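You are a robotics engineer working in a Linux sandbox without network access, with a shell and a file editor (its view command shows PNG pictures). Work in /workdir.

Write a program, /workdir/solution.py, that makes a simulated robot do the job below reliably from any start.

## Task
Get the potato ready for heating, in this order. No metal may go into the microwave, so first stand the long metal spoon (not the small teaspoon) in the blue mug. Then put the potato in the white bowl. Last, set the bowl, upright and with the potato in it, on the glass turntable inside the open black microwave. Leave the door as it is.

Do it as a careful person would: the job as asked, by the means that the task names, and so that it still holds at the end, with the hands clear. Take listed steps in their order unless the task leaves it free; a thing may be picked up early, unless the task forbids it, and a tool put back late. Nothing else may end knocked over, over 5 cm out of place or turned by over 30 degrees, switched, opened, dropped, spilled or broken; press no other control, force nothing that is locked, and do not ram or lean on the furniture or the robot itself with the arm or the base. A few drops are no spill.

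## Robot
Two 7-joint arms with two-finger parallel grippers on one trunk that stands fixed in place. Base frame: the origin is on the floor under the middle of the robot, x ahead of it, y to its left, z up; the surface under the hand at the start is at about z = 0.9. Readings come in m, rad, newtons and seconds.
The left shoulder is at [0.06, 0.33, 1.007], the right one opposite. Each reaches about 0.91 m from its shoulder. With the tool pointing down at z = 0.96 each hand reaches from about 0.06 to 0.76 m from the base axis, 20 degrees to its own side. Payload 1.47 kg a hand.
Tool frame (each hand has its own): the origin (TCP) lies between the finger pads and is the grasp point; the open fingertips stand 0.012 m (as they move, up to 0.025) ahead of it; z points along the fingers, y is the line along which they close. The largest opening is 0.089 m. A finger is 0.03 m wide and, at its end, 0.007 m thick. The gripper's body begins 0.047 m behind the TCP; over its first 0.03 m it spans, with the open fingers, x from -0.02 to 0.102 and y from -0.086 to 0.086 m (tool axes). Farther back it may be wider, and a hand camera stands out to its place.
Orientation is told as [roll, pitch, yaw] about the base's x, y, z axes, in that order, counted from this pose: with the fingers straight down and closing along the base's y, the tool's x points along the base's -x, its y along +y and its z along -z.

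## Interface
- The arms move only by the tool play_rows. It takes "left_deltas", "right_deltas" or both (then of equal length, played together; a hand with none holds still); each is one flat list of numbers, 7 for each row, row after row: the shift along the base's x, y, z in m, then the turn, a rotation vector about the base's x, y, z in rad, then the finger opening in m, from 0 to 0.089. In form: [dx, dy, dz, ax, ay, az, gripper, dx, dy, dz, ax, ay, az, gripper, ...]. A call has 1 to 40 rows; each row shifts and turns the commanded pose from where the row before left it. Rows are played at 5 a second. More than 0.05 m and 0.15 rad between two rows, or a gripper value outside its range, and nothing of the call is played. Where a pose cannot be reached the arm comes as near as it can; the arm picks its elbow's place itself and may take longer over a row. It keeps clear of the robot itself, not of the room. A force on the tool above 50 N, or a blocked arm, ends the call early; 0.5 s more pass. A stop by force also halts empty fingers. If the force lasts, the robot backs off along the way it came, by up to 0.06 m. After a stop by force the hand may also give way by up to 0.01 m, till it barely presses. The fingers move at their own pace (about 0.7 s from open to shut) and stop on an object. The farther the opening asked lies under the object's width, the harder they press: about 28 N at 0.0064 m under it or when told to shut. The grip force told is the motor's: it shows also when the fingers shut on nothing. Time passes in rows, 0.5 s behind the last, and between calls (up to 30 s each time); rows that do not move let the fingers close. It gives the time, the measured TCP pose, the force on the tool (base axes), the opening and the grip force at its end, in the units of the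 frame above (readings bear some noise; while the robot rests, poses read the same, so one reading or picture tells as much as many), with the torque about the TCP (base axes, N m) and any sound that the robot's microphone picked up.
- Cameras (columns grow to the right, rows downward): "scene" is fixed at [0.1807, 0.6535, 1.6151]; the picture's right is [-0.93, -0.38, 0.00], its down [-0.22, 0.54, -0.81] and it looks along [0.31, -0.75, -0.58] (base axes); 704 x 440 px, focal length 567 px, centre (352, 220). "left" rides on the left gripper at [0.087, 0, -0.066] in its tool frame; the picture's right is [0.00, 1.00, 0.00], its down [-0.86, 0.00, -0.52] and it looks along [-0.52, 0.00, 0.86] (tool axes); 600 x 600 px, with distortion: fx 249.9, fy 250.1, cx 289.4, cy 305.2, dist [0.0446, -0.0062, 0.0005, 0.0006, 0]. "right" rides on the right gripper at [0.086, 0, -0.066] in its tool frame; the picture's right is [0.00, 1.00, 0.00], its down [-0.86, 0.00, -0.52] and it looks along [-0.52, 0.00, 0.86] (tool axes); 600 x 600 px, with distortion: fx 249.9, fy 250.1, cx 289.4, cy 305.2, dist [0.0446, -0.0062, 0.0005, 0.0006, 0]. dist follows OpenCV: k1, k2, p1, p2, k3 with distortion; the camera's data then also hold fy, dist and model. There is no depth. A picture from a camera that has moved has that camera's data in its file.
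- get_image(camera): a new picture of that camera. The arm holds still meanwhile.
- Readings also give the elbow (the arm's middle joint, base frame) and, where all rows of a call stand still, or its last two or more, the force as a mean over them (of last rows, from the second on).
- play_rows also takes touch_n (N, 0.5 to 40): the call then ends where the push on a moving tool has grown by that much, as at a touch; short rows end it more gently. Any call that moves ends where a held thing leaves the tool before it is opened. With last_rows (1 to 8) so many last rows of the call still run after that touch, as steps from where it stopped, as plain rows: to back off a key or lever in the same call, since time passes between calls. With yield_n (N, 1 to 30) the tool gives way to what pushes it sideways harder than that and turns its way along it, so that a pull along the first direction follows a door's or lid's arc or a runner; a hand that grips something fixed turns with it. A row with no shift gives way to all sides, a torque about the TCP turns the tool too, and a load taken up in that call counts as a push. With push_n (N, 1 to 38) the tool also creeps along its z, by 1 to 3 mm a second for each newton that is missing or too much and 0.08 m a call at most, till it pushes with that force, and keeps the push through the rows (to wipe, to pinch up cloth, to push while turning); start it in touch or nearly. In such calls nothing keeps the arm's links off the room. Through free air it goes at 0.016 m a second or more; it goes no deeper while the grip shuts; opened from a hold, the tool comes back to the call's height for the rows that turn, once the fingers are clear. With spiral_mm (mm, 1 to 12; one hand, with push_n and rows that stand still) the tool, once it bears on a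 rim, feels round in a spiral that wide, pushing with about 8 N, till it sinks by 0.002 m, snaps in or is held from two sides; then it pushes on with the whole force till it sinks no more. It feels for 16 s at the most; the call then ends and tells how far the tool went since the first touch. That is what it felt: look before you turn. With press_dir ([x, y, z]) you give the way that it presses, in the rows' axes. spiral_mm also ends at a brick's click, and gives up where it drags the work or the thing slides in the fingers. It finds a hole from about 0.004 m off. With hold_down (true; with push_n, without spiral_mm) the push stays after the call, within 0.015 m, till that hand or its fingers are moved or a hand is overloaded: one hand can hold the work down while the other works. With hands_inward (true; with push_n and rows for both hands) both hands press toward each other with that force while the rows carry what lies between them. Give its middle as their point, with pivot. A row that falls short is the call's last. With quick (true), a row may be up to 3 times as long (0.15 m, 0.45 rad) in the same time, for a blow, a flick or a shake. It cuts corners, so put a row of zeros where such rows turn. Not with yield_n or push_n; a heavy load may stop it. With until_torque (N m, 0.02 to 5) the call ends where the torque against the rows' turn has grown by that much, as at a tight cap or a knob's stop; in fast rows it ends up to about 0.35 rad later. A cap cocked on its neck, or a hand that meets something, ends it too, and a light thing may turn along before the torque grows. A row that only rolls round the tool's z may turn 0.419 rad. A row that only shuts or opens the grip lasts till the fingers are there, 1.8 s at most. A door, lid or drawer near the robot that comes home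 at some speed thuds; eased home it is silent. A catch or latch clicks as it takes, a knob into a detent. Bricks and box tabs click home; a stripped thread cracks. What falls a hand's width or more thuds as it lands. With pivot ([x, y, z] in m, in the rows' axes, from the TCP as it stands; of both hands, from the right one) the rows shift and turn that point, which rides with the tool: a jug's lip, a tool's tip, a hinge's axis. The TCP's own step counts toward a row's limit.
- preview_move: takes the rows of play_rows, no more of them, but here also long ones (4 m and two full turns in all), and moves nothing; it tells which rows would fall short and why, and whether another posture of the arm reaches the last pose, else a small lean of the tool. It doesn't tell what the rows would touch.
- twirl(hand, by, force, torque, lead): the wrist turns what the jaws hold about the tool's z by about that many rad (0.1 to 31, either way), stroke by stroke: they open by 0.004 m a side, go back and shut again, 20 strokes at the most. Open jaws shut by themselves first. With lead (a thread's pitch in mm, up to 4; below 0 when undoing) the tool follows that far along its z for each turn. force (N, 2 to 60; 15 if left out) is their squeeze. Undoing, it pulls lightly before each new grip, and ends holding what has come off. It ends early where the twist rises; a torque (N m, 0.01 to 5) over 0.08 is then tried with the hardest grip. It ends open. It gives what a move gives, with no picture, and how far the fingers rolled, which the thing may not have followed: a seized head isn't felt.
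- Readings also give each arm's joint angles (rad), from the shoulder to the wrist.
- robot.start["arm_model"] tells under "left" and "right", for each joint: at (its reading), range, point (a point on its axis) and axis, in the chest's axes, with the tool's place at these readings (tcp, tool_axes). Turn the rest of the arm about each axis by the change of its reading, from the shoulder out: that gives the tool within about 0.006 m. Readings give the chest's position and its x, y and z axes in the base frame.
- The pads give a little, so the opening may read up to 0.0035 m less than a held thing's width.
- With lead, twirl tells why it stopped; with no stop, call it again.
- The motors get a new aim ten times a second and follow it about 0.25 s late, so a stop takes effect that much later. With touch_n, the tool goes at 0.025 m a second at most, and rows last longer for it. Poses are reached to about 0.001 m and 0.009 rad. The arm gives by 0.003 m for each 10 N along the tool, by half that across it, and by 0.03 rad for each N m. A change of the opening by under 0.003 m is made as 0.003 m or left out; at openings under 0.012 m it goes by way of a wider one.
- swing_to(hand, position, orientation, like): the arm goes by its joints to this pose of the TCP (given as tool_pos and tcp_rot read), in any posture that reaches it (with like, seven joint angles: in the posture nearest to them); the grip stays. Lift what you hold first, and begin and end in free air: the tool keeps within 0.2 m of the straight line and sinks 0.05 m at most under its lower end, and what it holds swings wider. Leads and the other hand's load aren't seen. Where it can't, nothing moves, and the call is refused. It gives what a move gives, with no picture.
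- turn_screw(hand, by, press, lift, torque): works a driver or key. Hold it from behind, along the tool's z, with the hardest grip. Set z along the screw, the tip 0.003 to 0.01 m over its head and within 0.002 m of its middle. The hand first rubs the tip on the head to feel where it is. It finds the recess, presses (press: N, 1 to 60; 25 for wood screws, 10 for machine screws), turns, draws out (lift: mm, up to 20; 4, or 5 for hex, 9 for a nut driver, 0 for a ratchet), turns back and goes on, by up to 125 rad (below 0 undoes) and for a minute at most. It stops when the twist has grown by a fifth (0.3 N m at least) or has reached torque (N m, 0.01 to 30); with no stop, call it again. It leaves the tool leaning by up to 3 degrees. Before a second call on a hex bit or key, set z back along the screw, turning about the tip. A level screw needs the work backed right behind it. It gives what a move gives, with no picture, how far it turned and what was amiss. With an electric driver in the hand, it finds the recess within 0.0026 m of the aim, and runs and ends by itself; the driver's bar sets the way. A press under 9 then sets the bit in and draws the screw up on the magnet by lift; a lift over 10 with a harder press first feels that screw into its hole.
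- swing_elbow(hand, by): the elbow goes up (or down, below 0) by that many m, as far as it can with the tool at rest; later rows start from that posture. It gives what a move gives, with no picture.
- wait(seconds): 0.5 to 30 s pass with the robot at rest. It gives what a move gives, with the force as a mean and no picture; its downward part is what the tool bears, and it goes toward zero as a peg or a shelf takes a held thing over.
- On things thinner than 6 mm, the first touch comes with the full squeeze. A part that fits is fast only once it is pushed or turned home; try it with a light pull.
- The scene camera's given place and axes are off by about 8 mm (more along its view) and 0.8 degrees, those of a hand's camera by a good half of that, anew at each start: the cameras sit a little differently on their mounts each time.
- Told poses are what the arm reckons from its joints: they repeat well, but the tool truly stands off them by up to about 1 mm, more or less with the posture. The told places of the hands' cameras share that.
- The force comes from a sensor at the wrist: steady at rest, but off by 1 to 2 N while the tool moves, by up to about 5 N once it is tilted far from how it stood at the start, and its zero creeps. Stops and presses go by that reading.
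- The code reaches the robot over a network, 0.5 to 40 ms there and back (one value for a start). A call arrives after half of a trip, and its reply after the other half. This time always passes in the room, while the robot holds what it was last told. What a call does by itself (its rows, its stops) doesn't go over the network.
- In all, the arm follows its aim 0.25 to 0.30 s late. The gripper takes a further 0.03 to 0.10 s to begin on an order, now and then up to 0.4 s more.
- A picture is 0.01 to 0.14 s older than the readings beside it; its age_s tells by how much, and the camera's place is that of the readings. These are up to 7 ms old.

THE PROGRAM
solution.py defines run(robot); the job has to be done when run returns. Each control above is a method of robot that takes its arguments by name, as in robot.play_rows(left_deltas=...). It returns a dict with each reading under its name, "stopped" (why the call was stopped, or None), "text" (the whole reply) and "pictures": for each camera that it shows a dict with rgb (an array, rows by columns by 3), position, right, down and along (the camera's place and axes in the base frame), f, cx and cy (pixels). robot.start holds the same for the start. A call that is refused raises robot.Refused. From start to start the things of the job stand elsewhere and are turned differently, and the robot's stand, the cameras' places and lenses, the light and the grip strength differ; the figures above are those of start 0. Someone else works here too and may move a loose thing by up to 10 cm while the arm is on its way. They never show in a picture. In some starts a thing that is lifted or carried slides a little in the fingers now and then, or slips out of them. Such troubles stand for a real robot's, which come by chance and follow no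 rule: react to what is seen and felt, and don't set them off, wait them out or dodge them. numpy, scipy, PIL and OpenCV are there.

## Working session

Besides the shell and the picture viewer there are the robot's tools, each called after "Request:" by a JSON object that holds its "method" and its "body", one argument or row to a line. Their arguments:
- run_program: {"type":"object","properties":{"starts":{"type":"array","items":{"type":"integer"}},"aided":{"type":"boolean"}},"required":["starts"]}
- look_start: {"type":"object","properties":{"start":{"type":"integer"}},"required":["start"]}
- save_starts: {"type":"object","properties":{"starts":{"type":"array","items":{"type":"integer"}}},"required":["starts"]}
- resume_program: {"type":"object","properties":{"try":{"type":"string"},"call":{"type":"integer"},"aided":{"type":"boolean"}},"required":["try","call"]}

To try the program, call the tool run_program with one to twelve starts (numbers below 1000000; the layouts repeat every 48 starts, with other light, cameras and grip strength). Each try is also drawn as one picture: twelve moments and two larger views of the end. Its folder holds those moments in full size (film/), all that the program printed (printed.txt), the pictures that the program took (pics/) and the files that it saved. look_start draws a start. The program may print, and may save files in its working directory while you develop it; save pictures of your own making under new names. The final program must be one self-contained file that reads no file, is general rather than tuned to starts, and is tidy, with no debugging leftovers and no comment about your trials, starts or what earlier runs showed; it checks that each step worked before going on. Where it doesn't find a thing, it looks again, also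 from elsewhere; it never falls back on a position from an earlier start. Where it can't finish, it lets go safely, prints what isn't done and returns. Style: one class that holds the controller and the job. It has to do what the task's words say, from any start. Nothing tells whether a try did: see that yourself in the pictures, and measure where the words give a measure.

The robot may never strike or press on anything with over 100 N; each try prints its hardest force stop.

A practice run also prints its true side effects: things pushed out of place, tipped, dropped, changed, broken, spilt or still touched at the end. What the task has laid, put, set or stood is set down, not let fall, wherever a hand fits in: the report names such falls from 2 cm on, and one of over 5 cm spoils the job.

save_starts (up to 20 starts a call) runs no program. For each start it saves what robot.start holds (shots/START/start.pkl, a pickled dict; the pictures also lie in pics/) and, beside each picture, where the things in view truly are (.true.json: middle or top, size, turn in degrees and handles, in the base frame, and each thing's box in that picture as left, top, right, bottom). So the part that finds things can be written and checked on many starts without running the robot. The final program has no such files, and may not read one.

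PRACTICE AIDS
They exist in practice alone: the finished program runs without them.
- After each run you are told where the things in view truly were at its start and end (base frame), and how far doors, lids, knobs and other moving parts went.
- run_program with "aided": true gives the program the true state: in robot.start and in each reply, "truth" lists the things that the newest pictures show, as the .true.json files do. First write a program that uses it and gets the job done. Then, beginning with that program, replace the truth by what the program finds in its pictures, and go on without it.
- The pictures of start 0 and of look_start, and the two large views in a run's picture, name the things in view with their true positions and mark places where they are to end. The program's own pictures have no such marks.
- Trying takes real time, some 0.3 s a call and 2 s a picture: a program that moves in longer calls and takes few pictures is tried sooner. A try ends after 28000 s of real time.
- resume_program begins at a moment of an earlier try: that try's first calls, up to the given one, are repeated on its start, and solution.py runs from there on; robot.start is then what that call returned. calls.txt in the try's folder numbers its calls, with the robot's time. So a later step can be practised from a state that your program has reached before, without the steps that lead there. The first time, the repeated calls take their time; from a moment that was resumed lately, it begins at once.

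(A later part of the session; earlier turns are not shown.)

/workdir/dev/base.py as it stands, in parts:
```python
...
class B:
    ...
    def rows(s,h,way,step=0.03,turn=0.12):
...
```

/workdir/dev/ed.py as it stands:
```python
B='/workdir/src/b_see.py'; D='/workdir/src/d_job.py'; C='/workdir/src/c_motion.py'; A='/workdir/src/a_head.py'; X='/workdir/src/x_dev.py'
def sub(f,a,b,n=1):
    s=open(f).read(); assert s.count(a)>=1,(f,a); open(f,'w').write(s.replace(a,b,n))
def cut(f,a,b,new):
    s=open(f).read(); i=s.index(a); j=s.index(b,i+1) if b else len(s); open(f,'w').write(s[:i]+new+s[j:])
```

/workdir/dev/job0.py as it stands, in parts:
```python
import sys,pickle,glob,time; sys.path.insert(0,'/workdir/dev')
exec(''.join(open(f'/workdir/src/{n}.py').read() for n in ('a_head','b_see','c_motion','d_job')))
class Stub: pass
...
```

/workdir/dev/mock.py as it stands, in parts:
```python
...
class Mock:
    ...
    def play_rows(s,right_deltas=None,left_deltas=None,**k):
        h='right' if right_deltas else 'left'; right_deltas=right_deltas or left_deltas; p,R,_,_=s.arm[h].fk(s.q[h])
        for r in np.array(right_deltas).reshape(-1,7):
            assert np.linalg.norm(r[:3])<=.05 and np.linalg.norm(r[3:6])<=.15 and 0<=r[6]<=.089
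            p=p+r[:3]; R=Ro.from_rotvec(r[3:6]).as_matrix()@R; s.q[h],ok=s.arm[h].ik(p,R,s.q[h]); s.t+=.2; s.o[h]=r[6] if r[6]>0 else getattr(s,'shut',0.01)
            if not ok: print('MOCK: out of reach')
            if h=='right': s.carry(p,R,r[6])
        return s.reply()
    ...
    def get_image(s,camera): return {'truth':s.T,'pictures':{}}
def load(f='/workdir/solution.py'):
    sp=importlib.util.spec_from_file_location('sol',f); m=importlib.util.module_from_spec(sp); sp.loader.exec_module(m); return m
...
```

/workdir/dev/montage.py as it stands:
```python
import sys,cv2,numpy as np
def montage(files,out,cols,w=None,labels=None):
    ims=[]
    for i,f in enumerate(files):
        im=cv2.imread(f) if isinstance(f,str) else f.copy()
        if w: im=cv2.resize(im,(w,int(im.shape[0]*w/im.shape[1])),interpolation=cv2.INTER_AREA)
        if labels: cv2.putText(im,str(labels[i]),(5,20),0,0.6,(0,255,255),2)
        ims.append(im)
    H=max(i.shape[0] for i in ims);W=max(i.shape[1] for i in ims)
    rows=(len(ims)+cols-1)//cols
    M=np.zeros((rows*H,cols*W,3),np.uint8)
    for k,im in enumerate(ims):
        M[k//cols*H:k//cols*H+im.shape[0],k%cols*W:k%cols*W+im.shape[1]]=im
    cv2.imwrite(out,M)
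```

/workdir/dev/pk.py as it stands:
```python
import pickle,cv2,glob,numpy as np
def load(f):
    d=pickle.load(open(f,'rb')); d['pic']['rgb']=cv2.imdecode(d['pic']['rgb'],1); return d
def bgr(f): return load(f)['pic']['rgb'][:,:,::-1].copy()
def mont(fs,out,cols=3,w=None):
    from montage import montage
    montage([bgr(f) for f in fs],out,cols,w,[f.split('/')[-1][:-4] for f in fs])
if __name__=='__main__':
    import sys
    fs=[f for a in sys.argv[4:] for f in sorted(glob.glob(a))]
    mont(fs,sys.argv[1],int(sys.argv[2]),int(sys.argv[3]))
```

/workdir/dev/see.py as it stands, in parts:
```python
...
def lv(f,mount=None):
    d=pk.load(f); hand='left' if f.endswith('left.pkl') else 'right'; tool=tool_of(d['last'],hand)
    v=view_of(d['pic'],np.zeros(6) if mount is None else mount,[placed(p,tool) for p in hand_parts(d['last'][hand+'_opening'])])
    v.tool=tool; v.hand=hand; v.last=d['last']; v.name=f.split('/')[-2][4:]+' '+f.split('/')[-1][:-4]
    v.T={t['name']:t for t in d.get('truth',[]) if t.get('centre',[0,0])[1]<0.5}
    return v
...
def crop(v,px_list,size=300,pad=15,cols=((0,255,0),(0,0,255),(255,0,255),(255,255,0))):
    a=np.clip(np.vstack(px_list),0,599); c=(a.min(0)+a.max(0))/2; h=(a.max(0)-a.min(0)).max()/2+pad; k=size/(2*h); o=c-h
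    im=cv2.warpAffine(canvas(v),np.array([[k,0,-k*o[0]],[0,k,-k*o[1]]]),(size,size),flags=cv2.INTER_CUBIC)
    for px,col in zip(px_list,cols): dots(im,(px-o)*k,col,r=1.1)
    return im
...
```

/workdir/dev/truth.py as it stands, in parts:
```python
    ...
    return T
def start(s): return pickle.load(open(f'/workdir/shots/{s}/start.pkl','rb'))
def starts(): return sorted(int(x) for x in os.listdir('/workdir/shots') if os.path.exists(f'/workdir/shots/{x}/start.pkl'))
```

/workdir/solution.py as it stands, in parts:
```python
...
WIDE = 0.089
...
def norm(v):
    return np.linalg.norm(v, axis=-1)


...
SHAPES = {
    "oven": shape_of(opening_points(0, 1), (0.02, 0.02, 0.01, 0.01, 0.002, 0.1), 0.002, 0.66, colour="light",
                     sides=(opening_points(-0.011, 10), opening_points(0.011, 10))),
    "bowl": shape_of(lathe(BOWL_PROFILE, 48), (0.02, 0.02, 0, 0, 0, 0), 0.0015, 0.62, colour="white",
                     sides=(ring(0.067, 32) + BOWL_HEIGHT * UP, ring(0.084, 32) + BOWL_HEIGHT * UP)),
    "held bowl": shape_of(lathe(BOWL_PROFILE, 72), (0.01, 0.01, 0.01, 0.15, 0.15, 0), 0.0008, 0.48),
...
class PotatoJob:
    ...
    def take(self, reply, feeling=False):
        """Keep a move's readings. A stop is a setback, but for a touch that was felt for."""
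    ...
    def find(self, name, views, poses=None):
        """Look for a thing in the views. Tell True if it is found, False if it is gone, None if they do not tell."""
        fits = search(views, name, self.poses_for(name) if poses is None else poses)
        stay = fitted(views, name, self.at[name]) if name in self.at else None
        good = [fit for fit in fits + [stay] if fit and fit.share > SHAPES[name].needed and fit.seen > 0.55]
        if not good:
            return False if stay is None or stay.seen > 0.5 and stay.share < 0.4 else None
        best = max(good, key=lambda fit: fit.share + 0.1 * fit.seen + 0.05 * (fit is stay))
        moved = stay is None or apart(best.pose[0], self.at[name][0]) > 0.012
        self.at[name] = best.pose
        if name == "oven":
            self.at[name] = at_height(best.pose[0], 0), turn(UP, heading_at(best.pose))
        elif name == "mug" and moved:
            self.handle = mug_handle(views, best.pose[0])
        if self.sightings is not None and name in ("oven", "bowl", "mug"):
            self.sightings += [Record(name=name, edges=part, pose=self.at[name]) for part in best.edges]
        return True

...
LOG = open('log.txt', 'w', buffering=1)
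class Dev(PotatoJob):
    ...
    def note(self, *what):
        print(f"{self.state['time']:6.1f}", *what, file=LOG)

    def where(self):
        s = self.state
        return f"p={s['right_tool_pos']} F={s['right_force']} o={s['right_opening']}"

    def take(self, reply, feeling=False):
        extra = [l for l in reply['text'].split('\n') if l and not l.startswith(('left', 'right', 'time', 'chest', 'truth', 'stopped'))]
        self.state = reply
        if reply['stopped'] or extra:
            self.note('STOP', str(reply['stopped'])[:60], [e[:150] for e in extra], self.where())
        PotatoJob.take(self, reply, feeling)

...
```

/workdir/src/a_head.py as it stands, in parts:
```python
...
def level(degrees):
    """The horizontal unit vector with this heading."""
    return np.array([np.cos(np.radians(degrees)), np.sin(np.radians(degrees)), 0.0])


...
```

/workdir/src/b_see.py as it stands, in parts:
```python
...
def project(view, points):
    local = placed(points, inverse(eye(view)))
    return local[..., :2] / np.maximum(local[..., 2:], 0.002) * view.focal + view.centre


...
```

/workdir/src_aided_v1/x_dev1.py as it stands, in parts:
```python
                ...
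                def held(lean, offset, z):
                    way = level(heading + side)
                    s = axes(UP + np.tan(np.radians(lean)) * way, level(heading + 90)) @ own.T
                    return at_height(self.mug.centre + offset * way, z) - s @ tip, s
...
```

View /tmp/m.png

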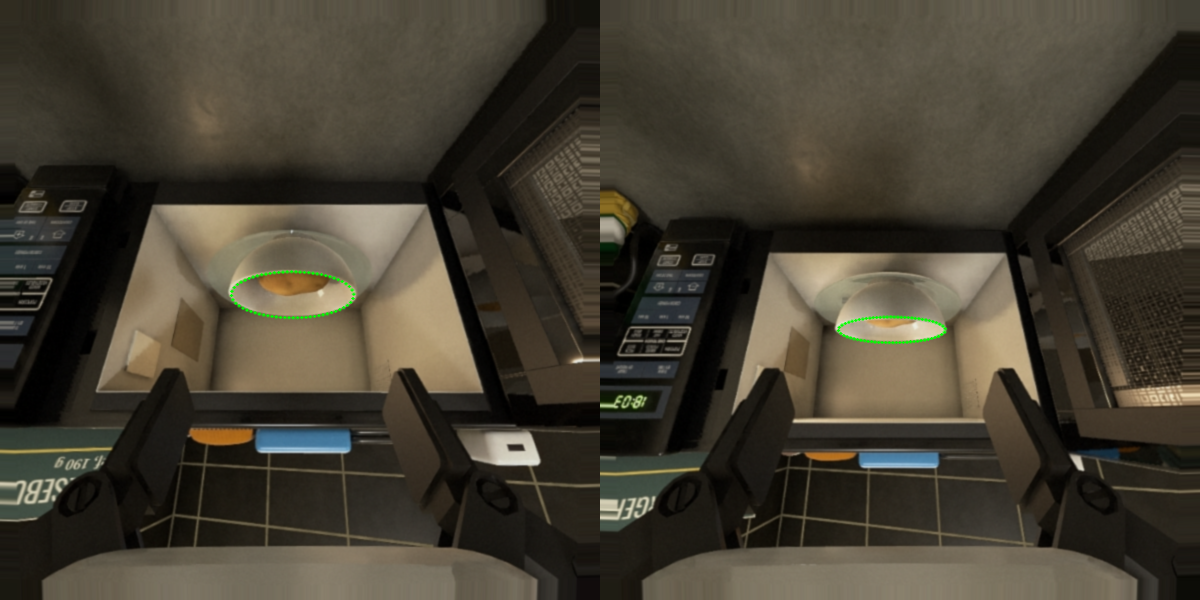

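```bash
cd /workdir && python3 - <<'E'
import sys; sys.path.insert(0,'dev')
from ed import *
sub(B if False else D,'''if fit and fit.share > SHAPES[name].needed and fit.seen > 0.55]''','''if fit and fit.share - max(0, 0.6 - fit.seen) > SHAPES[name].needed]''')
E
cat > src/x_trouble.py <<'E'


class Trouble(Dev):
    """kind: (what, name, amount)"""
    def __init__(self, robot, kinds):
        Dev.__init__(self, robot)
        import os
        self.kinds = list(kinds); self.way = 0; self.blind = 0
        self.note('TROUBLE', kinds, os.getcwd())
        print('TROUBLE', kinds)

    def grip(self, name, *a):
        Dev.grip(self, name, *a); self.way = 0

    def play(self, hand, rows, **options):
        k = self.kinds[0] if self.kinds else None
        if k and k[0] == 'drop' and hand == 'right' and self.held and self.held.name == k[1]:
            ways = self.way + np.cumsum(norm(np.array(rows)[:, :3]))
            if ways[-1] > k[2]:
                n = int(np.argmax(ways > k[2])) + 1; self.kinds.pop(0)
                r = self.robot.play_rows(right_deltas=np.ravel(rows[:n]).tolist(), **options)
                self.note('INJECT drop at', r['right_tool_pos'])
                self.robot.play_rows(right_deltas=[0] * 6 + [min(WIDE, self.held.width + (0.05 if k[1] == 'bowl' else 0.03))] + [0] * 6 + [min(WIDE, self.held.width + (0.05 if k[1] == 'bowl' else 0.03))])
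                if k[1] == 'bowl': self.robot.play_rows(right_deltas=[0, 0, 0.02, 0, 0, 0, 0.06, 0, 0, 0.02, 0, 0, 0, 0.06])
                return self.take(self.robot.play_rows(right_deltas=([0] * 6 + [0.0]) * 2))
            self.way = ways[-1]
        return Dev.play(self, hand, rows, **options)

    def close_in(self, planner, name):
        k = self.kinds[0] if self.kinds else None
        if k and k[0] in ('moved', 'late') and k[1] == planner.__name__.split('_')[0]:
            self.kinds.pop(0); shift = np.array([*k[2], 0.0])
            names = {'spoon': ['bowl', 'spoon'], 'mug': ['mug'], 'potato': ['potato'], 'laying': ['bowl'], 'bowl': ['bowl', 'potato']}[k[1]]
            for n in names: self.at[n] = self.at[n][0] + shift, self.at[n][1]
            self.sightings = None
            self.note('INJECT shift', names, shift); self.blind = k[0] == 'late'
        return Dev.close_in(self, planner, name)

    def watch(self, wanted):
        if self.blind:
            self.blind = 0; return 0.0
        return Dev.watch(self, wanted)


def run(robot):
    import os
    key = round(robot.start['right_tool_pos'][0], 4)
    n = int(open('/workdir/dev/next.txt').read()) if False else None
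    job = Trouble(robot, PLAN[int(abs(robot.start['right_tool_pos'][0] * 1e4 + robot.start['right_tool_pos'][1] * 1e4) + 0.5) % len(PLAN)] if not isinstance(PLAN, dict) else PLAN[min(PLAN, key=lambda k: norm(np.array(k) - robot.start['right_tool_pos']))])
    try:
        job.run()
    except Exception:
        import traceback
        traceback.print_exc(file=LOG); print(traceback.format_exc()[-400:])
    job.note('END cpu', round(_time.process_time()))
E
cat > dev/trouble.py <<'E'
# usage: trouble.py "{start: [kinds]}"  (starts must be in shots/)
import sys,pickle
plan=eval(sys.argv[1]); src=''.join(open(f'/workdir/src/{n}.py').read() for n in ('a_head','b_see','c_motion','d_job','x_dev','x_trouble'))
P={tuple(pickle.load(open(f'/workdir/shots/{s}/start.pkl','rb'))['right_tool_pos']):k for s,k in plan.items()}
assert len(P)==len(plan)
open('/workdir/solution.py','w').write(src+'\nPLAN = '+repr(P)+'\n'); print(list(plan))
E
python3 dev/trouble.py "{27:[('drop','spoon',0.03),('drop','potato',0.05),('drop','bowl',0.02)], 28:[('drop','spoon',0.09),('drop','potato',0.15),('drop','bowl',0.12)], 29:[('drop','spoon',0.16),('moved','potato',(0.06,-0.06)),('moved','laying',(-0.05,0.05))], 30:[('moved','spoon',(-0.06,-0.06)),('moved','mug',(0.02,-0.08)),('moved','bowl',(-0.07,-0.03))], 31:[('drop','spoon',0.2)], 32:[('drop','spoon',0.13),('late','potato',(0.05,0.03))]}"
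```

```text
[27, 28, 29, 30, 31, 32]
```

Request:
{"method": "run_program", "body": {
  "starts": [27,28,29,30,31,32],
  "aided": true
}}

```text
start 27: the program ran to its end; ended at 291 s after 149 calls; force stops 0; side effects: none; picture: runs/026_start27/film.png
truly, at the start (base frame, m): spoon middle [0.475, -0.014, 0.959], turned -81.0 degrees; mug middle [0.266, 0.056, 0.947], turned -4.0 degrees; potato middle [0.289, -0.047, 0.926], turned -164.0 degrees; cereal bowl middle [0.48, -0.07, 0.934], turned -90.0 degrees; microwave cavity top [0.873, -0.23, 0.965], turned -106.0 degrees; microwave door middle [0.611, 0.062, 1.042], turned to 100.0 degrees (shut 0.0, open 100.0); bun top middle [0.601, 0.35, 0.95]; beef patty middle [0.601, 0.347, 0.928]; bun base middle [0.599, 0.35, 0.914]; burger plate middle [0.6, 0.35, 0.91], turned -90.0 degrees; phone charger middle [0.816, -0.037, 1.186], turned -16.0 degrees; cook power key middle [0.648, -0.409, 1.031], slid to -0.0 (shut 0.0, open 0.001)
truly, at the end (base frame, m): spoon middle [0.24, 0.085, 0.984], turned -76.0 degrees; mug middle [0.266, 0.056, 0.947], turned -4.0 degrees; potato middle [0.875, -0.229, 0.999], turned 115.0 degrees; cereal bowl middle [0.872, -0.229, 0.999], turned -137.0 degrees; microwave door middle [0.611, 0.062, 1.042], turned to 100.0 degrees (shut 0.0, open 100.0)
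truly, parts that move: microwave door turns from 0 (shut) to 100 (open) degrees: 100 at the start, 100 to 100 on the way, 100 at the end; cook power key slides from 0 (shut) to 1 (open) mm: -0 at the start, -0 to -0 on the way, -0 at the end; burger carton lid turns from 0 (shut) to 150 (open) degrees: -0 at the start, -0 to -0 on the way, -0 at the end; countdown key slides from 0 (shut) to 1 (open) mm: -0 at the start, -0 to -0 on the way, -0 at the end; stop key slides from 0 (shut) to 1 (open) mm: -0 at the start, -0 to -0 on the way, -0 at the end; thaw by time key slides from 0 (shut) to 1 (open) mm: -0 at the start, -0 to -0 on the way, -0 at the end; popcorn key slides from 0 (shut) to 1 (open) mm: -0 at the start, -0 to -0 on the way, -0 at the end; thaw by weight key slides from 0 (shut) to 1 (open) mm: -0 at the start, -0 to -0 on the way, -0 at the end
TROUBLE [('drop', 'spoon', 0.03), ('drop', 'potato', 0.05), ('drop', 'bowl', 0.02)]
Setback stand_spoon the spoon has slipped out of the fingers
Setback fill_bowl the potato has slipped out of the fingers
Setback load_oven the bowl has slipped out of the fingers
Done: the spoon stands in the mug, and the bowl with the potato on the turntable.

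start 28: the program ran to its end; ended at 283 s after 153 calls; force stops 0; side effects: none; picture: runs/026_start28/film.png
truly, at the start (base frame, m): spoon middle [0.475, -0.064, 0.959], turned -81.0 degrees; mug middle [0.365, 0.052, 0.947], turned -162.0 degrees; potato middle [0.274, -0.178, 0.926], turned -61.0 degrees; cereal bowl middle [0.48, -0.12, 0.934], turned -90.0 degrees; microwave cavity top [0.873, -0.28, 0.965], turned -106.0 degrees; microwave door middle [0.611, 0.012, 1.042], turned to 100.0 degrees (shut 0.0, open 100.0); phone charger middle [0.816, -0.088, 1.186], turned -16.0 degrees; thaw by time key middle [0.652, -0.444, 1.101], slid to -0.0 (shut 0.0, open 0.001); bun top middle [0.601, 0.3, 0.95]; popcorn key middle [0.654, -0.439, 1.081], slid to -0.0 (shut 0.0, open 0.001); thaw by weight key middle [0.643, -0.474, 1.101], slid to -0.0 (shut 0.0, open 0.001); baked potato key middle [0.648, -0.459, 1.081], slid to -0.0 (shut 0.0, open 0.001); mixed vegetables key middle [0.654, -0.439, 1.065], slid to -0.0 (shut 0.0, open 0.001); pizza key middle [0.642, -0.479, 1.081], slid to -0.0 (shut 0.0, open 0.001); hot drink key middle [0.648, -0.459, 1.065], slid to -0.0 (shut 0.0, open 0.001); beef patty middle [0.601, 0.297, 0.928]
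truly, at the end (base frame, m): spoon middle [0.374, 0.032, 0.982], turned 75.0 degrees; mug middle [0.365, 0.052, 0.947], turned -162.0 degrees; microwave door middle [0.611, 0.012, 1.042], turned to 100.0 degrees (shut 0.0, open 100.0)
truly, parts that move: microwave door turns from 0 (shut) to 100 (open) degrees: 100 at the start, 100 to 100 on the way, 100 at the end; thaw by time key slides from 0 (shut) to 1 (open) mm: -0 at the start, -0 to -0 on the way, -0 at the end; popcorn key slides from 0 (shut) to 1 (open) mm: -0 at the start, -0 to -0 on the way, -0 at the end; thaw by weight key slides from 0 (shut) to 1 (open) mm: -0 at the start, -0 to -0 on the way, -0 at the end; baked potato key slides from 0 (shut) to 1 (open) mm: -0 at the start, -0 to -0 on the way, -0 at the end; mixed vegetables key slides from 0 (shut) to 1 (open) mm: -0 at the start, -0 to -0 on the way, -0 at the end; pizza key slides from 0 (shut) to 1 (open) mm: -0 at the start, -0 to -0 on the way, -0 at the end; hot drink key slides from 0 (shut) to 1 (open) mm: -0 at the start, -0 to -0 on the way, -0 at the end
TROUBLE [('drop', 'spoon', 0.09), ('drop', 'potato', 0.15), ('drop', 'bowl', 0.12)]
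Setback stand_spoon the spoon has slipped out of the fingers
Setback fill_bowl the potato has slipped out of the fingers
Setback load_oven the bowl has slipped out of the fingers
Done: the spoon stands in the mug, and the bowl with the potato on the turntable.

start 29: the program ran to its end; ended at 273 s after 155 calls; force stops 0; side effects: none; picture: runs/026_start29/film.png
truly, at the start (base frame, m): spoon middle [0.475, 0.036, 0.959], turned -81.0 degrees; mug middle [0.278, 0.166, 0.947], turned -137.0 degrees; potato middle [0.328, -0.126, 0.926], turned 71.0 degrees; cereal bowl middle [0.48, -0.02, 0.934], turned -90.0 degrees; microwave cavity top [0.873, -0.18, 0.965], turned -106.0 degrees; microwave wall switch middle [0.566, -0.489, 1.046], turned to 10.0 degrees (shut -10.0, open 10.0); thaw by weight key middle [0.644, -0.374, 1.101], slid to -0.0 (shut 0.0, open 0.001); thaw by time key middle [0.652, -0.343, 1.101], slid to -0.0 (shut 0.0, open 0.001); pizza key middle [0.642, -0.379, 1.081], slid to -0.0 (shut 0.0, open 0.001); baked potato key middle [0.648, -0.359, 1.081], slid to -0.0 (shut 0.0, open 0.001); microwave door middle [0.611, 0.112, 1.042], turned to 100.0 degrees (shut 0.0, open 100.0); popcorn key middle [0.654, -0.339, 1.081], slid to -0.0 (shut 0.0, open 0.001); ready meal key middle [0.642, -0.379, 1.065], slid to -0.0 (shut 0.0, open 0.001); hot drink key middle [0.648, -0.359, 1.065], slid to -0.0 (shut 0.0, open 0.001); mixed vegetables key middle [0.654, -0.339, 1.065], slid to -0.0 (shut 0.0, open 0.001); ten sec key middle [0.642, -0.379, 1.046], slid to -0.0 (shut 0.0, open 0.001)
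truly, at the end (base frame, m): spoon middle [0.284, 0.205, 0.984], turned -75.0 degrees; mug middle [0.278, 0.166, 0.947], turned -137.0 degrees; potato middle [0.867, -0.178, 0.999], turned -71.0 degrees; cereal bowl middle [0.869, -0.179, 0.999], turned -150.0 degrees; microwave door middle [0.611, 0.112, 1.042], turned to 100.0 degrees (shut 0.0, open 100.0)
truly, parts that move: microwave wall switch turns from -10 (shut) to 10 (open) degrees: 10 at the start, 10 to 10 on the way, 10 at the end; thaw by weight key slides from 0 (shut) to 1 (open) mm: -0 at the start, -0 to -0 on the way, -0 at the end; thaw by time key slides from 0 (shut) to 1 (open) mm: -0 at the start, -0 to -0 on the way, -0 at the end; pizza key slides from 0 (shut) to 1 (open) mm: -0 at the start, -0 to -0 on the way, -0 at the end; baked potato key slides from 0 (shut) to 1 (open) mm: -0 at the start, -0 to -0 on the way, -0 at the end; microwave door turns from 0 (shut) to 100 (open) degrees: 100 at the start, 100 to 100 on the way, 100 at the end; popcorn key slides from 0 (shut) to 1 (open) mm: -0 at the start, -0 to -0 on the way, -0 at the end; ready meal key slides from 0 (shut) to 1 (open) mm: -0 at the start, -0 to -0 on the way, -0 at the end
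TROUBLE [('drop', 'spoon', 0.16), ('moved', 'potato', (0.06, -0.06)), ('moved', 'laying', (-0.05, 0.05))]
Setback stand_spoon the spoon has slipped out of the fingers
Done: the spoon stands in the mug, and the bowl with the potato on the turntable.

start 30: the program ran to its end; ended at 251 s after 128 calls; force stops 0; side effects: none; picture: runs/026_start30/film.png
truly, at the start (base frame, m): spoon middle [0.475, 0.036, 0.959], turned -81.0 degrees; mug middle [0.272, 0.141, 0.947], turned -11.0 degrees; potato middle [0.239, 0.018, 0.926], turned 104.0 degrees; cereal bowl middle [0.48, -0.02, 0.934], turned -90.0 degrees; microwave cavity top [0.873, -0.18, 0.965], turned -106.0 degrees; microwave door middle [0.611, 0.112, 1.042], turned to 100.0 degrees (shut 0.0, open 100.0); thaw by time key middle [0.652, -0.344, 1.101], slid to -0.0 (shut 0.0, open 0.001); popcorn key middle [0.654, -0.339, 1.081], slid to -0.0 (shut 0.0, open 0.001); thaw by weight key middle [0.643, -0.374, 1.101], slid to -0.0 (shut 0.0, open 0.001); baked potato key middle [0.648, -0.359, 1.081], slid to -0.0 (shut 0.0, open 0.001); ten min key middle [0.654, -0.339, 1.046], slid to -0.0 (shut 0.0, open 0.001); one min key middle [0.648, -0.359, 1.046], slid to -0.0 (shut 0.0, open 0.001); ten sec key middle [0.642, -0.379, 1.046], slid to -0.0 (shut 0.0, open 0.001); cook power key middle [0.648, -0.359, 1.031], slid to -0.0 (shut 0.0, open 0.001); weight down key middle [0.652, -0.343, 1.012], slid to -0.0 (shut 0.0, open 0.001); weight up key middle [0.644, -0.374, 1.012], slid to -0.0 (shut 0.0, open 0.001)
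truly, at the end (base frame, m): spoon middle [0.246, 0.172, 0.984], turned -75.0 degrees; mug middle [0.272, 0.141, 0.947], turned -11.0 degrees; potato middle [0.873, -0.177, 0.999], turned 120.0 degrees; cereal bowl middle [0.872, -0.179, 0.999], turned -134.0 degrees; microwave door middle [0.611, 0.112, 1.042], turned to 100.0 degrees (shut 0.0, open 100.0)
truly, parts that move: microwave door turns from 0 (shut) to 100 (open) degrees: 100 at the start, 100 to 100 on the way, 100 at the end; thaw by time key slides from 0 (shut) to 1 (open) mm: -0 at the start, -0 to -0 on the way, -0 at the end; popcorn key slides from 0 (shut) to 1 (open) mm: -0 at the start, -0 to -0 on the way, -0 at the end; thaw by weight key slides from 0 (shut) to 1 (open) mm: -0 at the start, -0 to -0 on the way, -0 at the end; baked potato key slides from 0 (shut) to 1 (open) mm: -0 at the start, -0 to -0 on the way, -0 at the end; ten min key slides from 0 (shut) to 1 (open) mm: -0 at the start, -0 to -0 on the way, -0 at the end; one min key slides from 0 (shut) to 1 (open) mm: -0 at the start, -0 to -0 on the way, -0 at the end; ten sec key slides from 0 (shut) to 1 (open) mm: -0 at the start, -0 to -0 on the way, -0 at the end
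TROUBLE [('moved', 'spoon', (-0.06, -0.06)), ('moved', 'mug', (0.02, -0.08)), ('moved', 'bowl', (-0.07, -0.03))]
Setback stand_spoon the spoon is no longer where it was
Setback load_oven the bowl is no longer where it was
Done: the spoon stands in the mug, and the bowl with the potato on the turntable.

start 31: the program ran to its end; ended at 1023 s after 357 calls; force stops 0; side effects: dessert spoon was dropped, not set down; picture: runs/026_start31/film.png
truly, at the start (base frame, m): spoon middle [0.525, -0.064, 0.959], turned -81.0 degrees; mug middle [0.303, -0.037, 0.947], turned 173.0 degrees; potato middle [0.418, -0.368, 0.926], turned -5.0 degrees; cereal bowl middle [0.53, -0.12, 0.934], turned -90.0 degrees; microwave cavity top [0.923, -0.28, 0.965], turned -106.0 degrees; microwave door middle [0.661, 0.012, 1.042], turned to 100.0 degrees (shut 0.0, open 100.0)
truly, at the end (base frame, m): spoon middle [0.367, 0.041, 0.909], turned -51.0 degrees; mug middle [0.303, -0.037, 0.947], turned 173.0 degrees; potato middle [0.418, -0.368, 0.926], turned -5.0 degrees; cereal bowl middle [0.53, -0.12, 0.934], turned -90.0 degrees; pasta bag middle [0.614, -0.559, 0.962], turned 180.0 degrees
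truly, parts that move: microwave door turns from 0 (shut) to 100 (open) degrees: 100 at the start, 100 to 100 on the way, 100 at the end; thaw by time key slides from 0 (shut) to 1 (open) mm: -0 at the start, -0 to -0 on the way, -0 at the end; popcorn key slides from 0 (shut) to 1 (open) mm: -0 at the start, -0 to -0 on the way, -0 at the end; mixed vegetables key slides from 0 (shut) to 1 (open) mm: -0 at the start, -0 to -0 on the way, -0 at the end; thaw by weight key slides from 0 (shut) to 1 (open) mm: -0 at the start, -0 to -0 on the way, -0 at the end; baked potato key slides from 0 (shut) to 1 (open) mm: -0 at the start, -0 to -0 on the way, -0 at the end; ten min key slides from 0 (shut) to 1 (open) mm: -0 at the start, -0 to -0 on the way, -0 at the end; hot drink key slides from 0 (shut) to 1 (open) mm: -0 at the start, -0 to -0 on the way, -0 at the end
TROUBLE [('drop', 'spoon', 0.2)]
Setback stand_spoon the spoon has slipped out of the fingers
Setback take_stock not to be found: the spoon
Setback stand_spoon the fingers have missed the spoon
Setback stand_spoon the spoon is no longer where it was
Setback stand_spoon the fingers have missed the spoon
Setback stand_spoon the fingers have missed the spoon
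Setback stand_spoon the fingers have missed the spoon
Setback take_stock not to be found: the spoon
Setback take_stock not to be found: the spoon
Setback take_stock not to be found: the spoon
Setback stand_spoon the fingers have missed the spoon
Setback take_stock not to be found: the spoon
Setback stand_spoon the spoon has slipped out of the fingers
Setback stand_spoon the spoon is no longer where it was
Not done: the spoon is not in the mug; the potato is not in the bowl; the bowl is not in the microwave; the bowl is not on the turntable's middle

start 32: the program ran to its end; ended at 271 s after 133 calls; force stops 0; side effects: none; picture: runs/026_start32/film.png
truly, at the start (base frame, m): spoon middle [0.525, -0.064, 0.959], turned -81.0 degrees; mug middle [0.301, 0.039, 0.947], turned -7.0 degrees; potato middle [0.416, -0.357, 0.926], turned -161.0 degrees; cereal bowl middle [0.53, -0.12, 0.934], turned -90.0 degrees; microwave cavity top [0.923, -0.28, 0.965], turned -106.0 degrees; microwave door middle [0.661, 0.012, 1.042], turned to 100.0 degrees (shut 0.0, open 100.0); phone charger middle [0.866, -0.088, 1.186], turned -16.0 degrees; bun top middle [0.651, 0.3, 0.95]; beef patty middle [0.651, 0.297, 0.928]
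truly, at the end (base frame, m): spoon middle [0.278, 0.067, 0.983], turned -77.0 degrees; mug middle [0.301, 0.039, 0.947], turned -7.0 degrees; cereal bowl middle [0.921, -0.279, 0.999], turned -134.0 degrees; microwave door middle [0.661, 0.012, 1.042], turned to 100.0 degrees (shut 0.0, open 100.0)
truly, parts that move: microwave door turns from 0 (shut) to 100 (open) degrees: 100 at the start, 100 to 100 on the way, 100 at the end; thaw by time key slides from 0 (shut) to 1 (open) mm: -0 at the start, -0 to -0 on the way, -0 at the end; popcorn key slides from 0 (shut) to 1 (open) mm: -0 at the start, -0 to -0 on the way, -0 at the end; mixed vegetables key slides from 0 (shut) to 1 (open) mm: -0 at the start, -0 to -0 on the way, -0 at the end; thaw by weight key slides from 0 (shut) to 1 (open) mm: -0 at the start, -0 to -0 on the way, -0 at the end; baked potato key slides from 0 (shut) to 1 (open) mm: -0 at the start, -0 to -0 on the way, -0 at the end; ten min key slides from 0 (shut) to 1 (open) mm: -0 at the start, -0 to -0 on the way, -0 at the end; hot drink key slides from 0 (shut) to 1 (open) mm: -0 at the start, -0 to -0 on the way, -0 at the end
TROUBLE [('drop', 'spoon', 0.13), ('late', 'potato', (0.05, 0.03))]
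Setback stand_spoon the spoon has slipped out of the fingers
Setback stand_spoon there is no free way to the spoon
Setback fill_bowl the fingers have missed the potato
Done: the spoon stands in the mug, and the bowl with the potato on the turntable.
```

```bash
cd /workdir && for s in 28 29 32; do echo == $s; grep -n 'spoon\|STEP\|SETBACK\|INJECT\|STOP\|plan' runs/026_start$s/log.txt | cut -c1-150 | sed -n '6,30p'; done; echo == 31; grep 'spoon\|STEP\|SETBACK\|INJECT\|STOP\|plan' runs/026_start31/log.txt | cut -c1-150 | sed -n '6,75p'
```

```text
== 28
25:  47.1 plan 7 ((12, 0), 0.0096) cpu 0.5
32:  47.1   find spoon True 0.74/0.97 other 0.00/0.00 e=2
33:  52.5 grip spoon p=[0.4664, -0.0137, 0.9871] F=[-0.2, -0.1, -0.1] o=0.0396
34:  54.1 gripped spoon p=[0.4664, -0.0138, 0.987] F=[-0.4, -0.2, -0.1] o=0.0117
35:  54.1 INJECT drop at [0.4703, -0.0324, 1.087]
36:  58.7 SETBACK the spoon has slipped out of the fingers p=[0.4702, -0.0323, 1.0869] F=[-0.5, 0.4, -0.2] o=0.0
37:  58.7 STEP take_stock
39:  63.7    TRUTH spoon [ 0.474 -0.06   0.96 ] -81.0 34
44:  63.7   find spoon True 0.76/1.00 other 0.00/0.00 e=3
45:  63.7 STEP stand_spoon
46:  70.8 plan 7 ((12, 0), 0.0096) cpu 0.7
52:  70.8   find spoon True 0.70/0.98 other 0.50/1.00 e=2
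53:  76.1 grip spoon p=[0.4656, -0.0111, 0.9906] F=[-0.7, 0.3, 0.0] o=0.0405
54:  77.6 gripped spoon p=[0.4657, -0.0111, 0.9906] F=[-0.6, 0.4, 0.2] o=0.0117
55:  79.6 look p12 standspoon right
56:  79.6    TRUTH spoon [ 0.478 -0.078  1.06 ] -81.0 34
58:  84.4 plan 29 ((105, 90), 0.018) cpu 0.5
60:  84.4    TRUTH spoon [0.373 0.059 1.149] 34.0 92
66:  89.6 look p15 standspoon right
67:  89.6    TRUTH spoon [0.375 0.056 1.107] 52.0 94
69:  96.1 STOP stopped in row 6 (right hand): the force on the tool changed [] p=[0.3525, 0.0475, 1.0557] F=[-0.4, 0.8, 0.1] o=0.0117
71:  96.1    TRUTH spoon [0.366 0.053 1.   ] 29.0 94
76:  96.1 release spoon p=[0.3525, 0.0475, 1.0557] F=[-0.4, 0.8, 0.1] o=0.0117
77: 102.2 STEP take_stock
79: 107.1    TRUTH spoon [0.374 0.032 0.982] 75.0 54
== 29
25:  53.0 plan 7 ((12, 0), 0.0096) cpu 0.6
32:  53.0   find spoon True 0.72/1.00 other 0.47/1.00 e=1
33:  58.5 grip spoon p=[0.4655, 0.0888, 0.9837] F=[0.1, 0.3, -0.1] o=0.0396
34:  60.1 gripped spoon p=[0.4655, 0.0888, 0.9838] F=[0.2, 0.3, 0.0] o=0.0116
35:  62.1 look p08 standspoon right
36:  62.1    TRUTH spoon [0.478 0.014 1.059] -80.0 33
38:  62.1 INJECT drop at [0.4225, 0.1034, 1.1138]
39:  69.5 SETBACK the spoon has slipped out of the fingers p=[0.4225, 0.1035, 1.1138] F=[0.0, 0.4, -0.1] o=0.0
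40:  69.5 STEP take_stock
42:  74.2    TRUTH spoon [0.47  0.029 0.957] -71.0 33
47:  74.2   find spoon True 0.72/1.00 other 0.53/1.00 e=2
48:  74.2 STEP stand_spoon
49:  81.1 plan 7 ((12, 0), 0.0096) cpu 0.5
55:  81.1   find spoon True 0.74/1.00 other 0.44/1.00 e=2
56:  86.5 grip spoon p=[0.4536, 0.0797, 0.9791] F=[0.1, 0.1, 0.1] o=0.0404
57:  88.0 gripped spoon p=[0.4535, 0.0799, 0.9794] F=[0.1, 0.0, 0.1] o=0.0116
58:  90.0 look p13 standspoon right
59:  90.0    TRUTH spoon [0.476 0.01  1.056] -71.0 33
61:  96.3 plan 80 ((105, 0), 0.025) cpu 0.6
63:  96.3    TRUTH spoon [0.286 0.195 1.148] -71.0 82
69: 102.0 look p16 standspoon right
70: 102.0    TRUTH spoon [0.286 0.196 1.106] -75.0 82
73: 109.3    TRUTH spoon [0.284 0.205 0.984] -75.0 57
78: 109.3 release spoon p=[0.2735, 0.2442, 1.0262] F=[0.3, 0.1, 0.9] o=0.0116
79: 115.2 STEP take_stock
== 32
25:  43.1 plan 7 ((12, 0), 0.0096) cpu 0.5
32:  43.1   find spoon True 0.63/1.00 other 0.47/1.00 e=1
33:  48.5 grip spoon p=[0.5177, -0.0134, 0.9855] F=[0.1, 0.2, 0.6] o=0.04
34:  50.0 gripped spoon p=[0.5178, -0.0133, 0.9855] F=[0.2, -0.1, 0.5] o=0.0115
35:  52.2 look p08 standspoon right
36:  52.2    TRUTH spoon [ 0.527 -0.085  1.06 ] -81.0 33
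38:  52.2 INJECT drop at [0.4823, -0.0187, 1.1043]
39:  58.9 SETBACK the spoon has slipped out of the fingers p=[0.4823, -0.0185, 1.1043] F=[0.0, 0.3, -0.1] o=0.0
40:  58.9 STEP take_stock
42:  63.5    TRUTH spoon [ 0.491 -0.069  0.961] -32.0 37
47:  63.5   find spoon False 0.00/0.00 other 0.51/1.00 
49:  63.5   find spoon True 0.61/0.72 other 0.54/0.89 e=343
50:  63.5 STEP stand_spoon
51:  81.8 plan 9 None cpu 0.3
52:  81.8 SETBACK there is no free way to the spoon p=[0.3139, -0.1324, 1.2703] F=[0.1, 0.1, 0.0] o=0.04
53:  81.8 STEP take_stock
59:  84.6   find spoon True 0.57/1.00 other 0.47/1.00 e=3
60:  84.6 STEP stand_spoon
61:  91.4 plan 12 ((0, 0), 0.012) cpu 0.6
67:  91.4   find spoon True 0.79/1.00 other 0.48/0.47 e=2
68:  96.8 grip spoon p=[0.4495, -0.0406, 0.9918] F=[0.2, 0.0, 0.2] o=0.0395
69:  98.3 gripped spoon p=[0.4495, -0.0406, 0.9918] F=[0.1, -0.1, 0.2] o=0.0115
70: 100.3 look p15 standspoon right
71: 100.3    TRUTH spoon [ 0.508 -0.079  1.061] -32.0 36
73: 106.2 plan 110 ((105, 0), 0.0246) cpu 0.6
== 31
  46.1 plan 7 ((0, 0), 0.012) cpu 0.5
  46.1   find spoon True 0.77/1.00 other 0.00/0.00 e=3
  51.7 grip spoon p=[0.515, -0.0128, 0.9853] F=[0.0, 0.1, -0.2] o=0.0396
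  53.2 gripped spoon p=[0.5151, -0.0118, 0.9853] F=[0.0, 0.1, -0.2] o=0.0115
  55.2 look p08 standspoon right
  55.2    TRUTH spoon [ 0.527 -0.085  1.06 ] -81.0 33
  55.2 INJECT drop at [0.4156, -0.0218, 1.1463]
  62.2 SETBACK the spoon has slipped out of the fingers p=[0.4156, -0.0217, 1.147] F=[0.3, -0.2, -0.1] o=0.0
  62.2 STEP take_stock
  66.9    TRUTH spoon [0.404 0.058 0.909] -79.0 0
  66.9   find spoon False 0.00/0.00 other 0.13/0.94 
  66.9   find spoon False 0.00/0.00 other 0.54/1.00 
  85.1   find spoon False 0.00/0.00 other 0.14/1.00 
  85.1   find spoon False 0.00/0.00 other 0.53/1.00 
 103.3   find spoon False 0.00/0.00 other 0.14/0.92 
 103.3   find spoon False 0.00/0.00 other 0.51/1.00 
 120.3   find spoon False 0.00/0.00 other 0.15/1.00 
 120.3   find spoon False 0.00/0.00 other 0.53/1.00 
 138.0   find spoon False 0.00/0.00 other 0.11/0.70 
 138.0   find spoon False 0.00/0.00 other 0.43/1.00 
 138.0 SETBACK not to be found: the spoon p=[0.2253, -0.1095, 1.269] F=[0.4, 0.1, -0.1] o=0.0888
 138.0 STEP take_stock
 154.7   find spoon False 0.00/0.00 other 0.13/1.00 
 154.7   find spoon False 0.00/0.00 other 0.53/1.00 
 170.3   find spoon False 0.00/0.00 other 0.16/1.00 
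 170.3   find spoon False 0.00/0.00 other 0.53/1.00 
 185.9   find spoon False 0.00/0.00 other 0.13/1.00 
 185.9   find spoon False 0.00/0.00 other 0.54/1.00 
 202.6   find spoon False 0.00/0.00 other 0.15/1.00 
 202.6   find spoon True 0.58/1.00 other 0.36/1.00 e=3
 202.6 STEP stand_spoon
 225.3 plan 11 ((12, 0), 0.0096) cpu 1.1
 225.3   find spoon True 0.60/1.00 other 0.39/0.94 e=1
 231.1 grip spoon p=[0.3925, 0.1146, 0.9296] F=[-0.3, 0.2, -0.1] o=0.0396
 238.8 SETBACK the fingers have missed the spoon p=[0.3871, 0.1432, 1.0059] F=[-0.3, 0.0, -0.1] o=0.0297
 238.8 STEP take_stock
 244.9   find spoon False 0.00/0.00 other 0.13/0.94 
 244.9   find spoon True 0.56/1.00 other 0.54/1.00 e=191
 244.9 STEP stand_spoon
 276.1 plan 13 ((0, 0), 0.012) cpu 0.7
 276.1   find spoon True 0.61/0.78 other 0.44/1.00 e=259
 313.3 plan 1 ((12, -28), 0.0005) cpu 0.4
 313.3   find spoon False 0.25/1.00 other 0.41/1.00 e=259
 313.3 SETBACK the spoon is no longer where it was p=[0.1999, -0.0637, 0.9988] F=[-0.2, 0.0, 0.5] o=0.04
 313.3 STEP take_stock
 338.1   find spoon False 0.00/0.00 other 0.12/1.00 
 338.1   find spoon False 0.00/0.00 other 0.52/1.00 
 352.0   find spoon False 0.00/0.00 other 0.13/1.00 
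 352.0   find spoon True 0.67/1.00 other 0.54/1.00 e=3
 352.0 STEP stand_spoon
 371.5 plan 12 ((12, 0), 0.0096) cpu 0.6
 371.5   find spoon None 0.54/1.00 other 0.36/0.94 e=3
 377.8 grip spoon p=[0.39, 0.1149, 0.9312] F=[-0.3, 0.3, -0.2] o=0.0405
 385.2 SETBACK the fingers have missed the spoon p=[0.3835, 0.1422, 1.0044] F=[-0.5, 0.1, 0.0] o=0.0299
 385.2 STEP take_stock
 391.1    TRUTH spoon [0.393 0.056 0.909] -70.0 4
 391.1   find spoon False 0.00/0.00 other 0.11/1.00 
 391.1   find spoon False 0.00/0.00 other 0.54/1.00 
 409.3   find spoon False 0.00/0.00 other 0.13/1.00 
 409.3   find spoon False 0.00/0.00 other 0.54/1.00 
 426.9   find spoon False 0.00/0.00 other 0.13/0.98 
 426.9   find spoon False 0.00/0.00 other 0.52/1.00 
 442.2   find spoon False 0.00/0.00 other 0.13/1.00 
 442.2   find spoon True 0.56/1.00 other 0.35/1.00 e=8
 442.2 STEP stand_spoon
 461.1 plan 13 ((0, 0), 0.012) cpu 0.6
 461.1   find spoon True 0.70/1.00 other 0.00/0.00 e=2
 467.0 grip spoon p=[0.3732, 0.1095, 0.9314] F=[-0.3, 0.4, -0.1] o=0.04
 474.3 SETBACK the fingers have missed the spoon p=[0.3582, 0.1512, 0.9967] F=[-0.5, 0.2, 0.6] o=0.0299
 474.3 STEP take_stock
```

```bash
cd /workdir/dev && grep -n 'TRUTH spoon\|look p\|grip' ../runs/026_start31/log.txt | sed -n '12,60p' | cut -c1-100 | awk '{printf "%s; ", $0}' | cut -c1-2500; cat > t_sc.py <<'E'
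from see import *
fs=sorted(glob.glob('../runs/026_start31/p*_right.pkl'),key=lambda f:int(f.split('/p')[-1].split('_')[0]))
ims=[]
for f in fs:
    d=pk.load(f); T={t['name']:t for t in d['truth']}
    if 'spoon' in T and T['spoon']['centre'][2]<0.92 and len(ims)<6 and (len(ims)<2 or 'watch' in f):
        v=lv(f,d['mounts']['right']); t=T['spoon']; print(v.name,t)
        c=np.array(t['centre']); pts=np.array([c+s*0.1*level(t['yaw']) for s in (-1,1)])
        im=crop(v,[project(v,pts)],400,20); ims.append(im)
montage(ims,'/tmp/m.png',3,400)
E
python3 t_sc.py
```

```text
36:  55.2    TRUTH spoon [ 0.527 -0.085  1.06 ] -81.0 33; 41:  66.9 look p09 survey right; 42:  66.9    TRUTH spoon [0.404 0.058 0.909] -79.0 0; 43:  66.9 look p10 survey left; 50:  85.1 look p11 survey right; 51:  85.1 look p12 survey left; 55: 103.3 look p13 survey right; 56: 103.3 look p14 survey left; 60: 120.3 look p15 survey right; 61: 120.3 look p16 survey left; 65: 138.0 look p17 survey right; 66: 138.0 look p18 survey left; 72: 154.7 look p19 survey right; 73: 154.7 look p20 survey left; 80: 170.3 look p21 survey right; 81: 170.3 look p22 survey left; 85: 185.9 look p23 survey right; 86: 185.9 look p24 survey left; 90: 202.6 look p25 survey right; 91: 202.6 look p26 survey left; 97: 225.3 look p27 watch right; 98: 225.3 look p28 watch left; 103: 231.1 grip spoon p=[0.3925, 0.1146, 0.9296] F=[-0.3, 0.2, -0.1] o=0.0396; 106: 244.9 look p29 survey right; 107: 244.9 look p30 survey left; 116: 276.1 look p31 watch right; 117: 276.1 look p32 watch left; 123: 313.3 look p33 watch right; 124: 313.3 look p34 watch left; 131: 338.1 look p35 survey right; 132: 338.1 look p36 survey left; 139: 352.0 look p37 survey right; 140: 352.0 look p38 survey left; 146: 371.5 look p39 watch right; 147: 371.5 look p40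 watch left; 152: 377.8 grip spoon p=[0.39, 0.1149, 0.9312] F=[-0.3, 0.3, -0.2] o=0.0405; 155: 391.1 look p41 survey right; 156: 391.1    TRUTH spoon [0.393 0.056 0.909] -70.0 4; 157: 391.1 look p42 survey left; 164: 409.3 look p43 survey right; 165: 409.3 look p44 survey left; 169: 426.9 look p45 survey right; 170: 426.9 look p46 survey left; 174: 442.2 look p47 survey right; 175: 442.2 look p48 survey left; 181: 461.1 look p49 watch right; 182: 461.1 look p50 watch left; 187: 467.0 grip spoon p=[0.3732, 0.1095, 0.9314] F=[-0.3, 0.4, -0.1] o=0.04; 190: 479.9 look p51 survey right; 
start31 p09_survey_right {'name': 'spoon', 'centre': [0.404, 0.058, 0.909], 'size': [0.189, 0.039, 0.018], 'yaw': -79.0, 'tilt': 0, 'foot_top_z': [0.9, 0.918], 'handles': [[0.399, 0.084, 0.908]]}
start31 p11_survey_right {'name': 'spoon', 'centre': [0.404, 0.058, 0.909], 'size': [0.189, 0.039, 0.018], 'yaw': -79.0, 'tilt': 0, 'foot_top_z': [0.9, 0.918], 'handles': [[0.399, 0.084, 0.908]]}
start31 p27_watch_right {'name': 'spoon', 'centre': [0.404, 0.058, 0.909], 'size': [0.189, 0.039, 0.018], 'yaw': -79.0, 'tilt': 0, 'foot_top_z': [0.9, 0.918], 'handles': [[0.399, 0.084, 0.908]]}
start31 p31_watch_right {'name': 'spoon', 'centre': [0.402, 0.058, 0.909], 'size': [0.189, 0.039, 0.018], 'yaw': -79.0, 'tilt': 17, 'foot_top_z': [0.894, 0.924], 'handles': [[0.397, 0.084, 0.909]]}
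start31 p33_watch_right {'name': 'spoon', 'centre': [0.402, 0.058, 0.909], 'size': [0.189, 0.039, 0.018], 'yaw': -79.0, 'tilt': 17, 'foot_top_z': [0.894, 0.924], 'handles': [[0.397, 0.084, 0.909]]}
start31 p39_watch_right {'name': 'spoon', 'centre': [0.402, 0.058, 0.909], 'size': [0.189, 0.039, 0.018], 'yaw': -79.0, 'tilt': 17, 'foot_top_z': [0.894, 0.924], 'handles': [[0.397, 0.084, 0.909]]}
```

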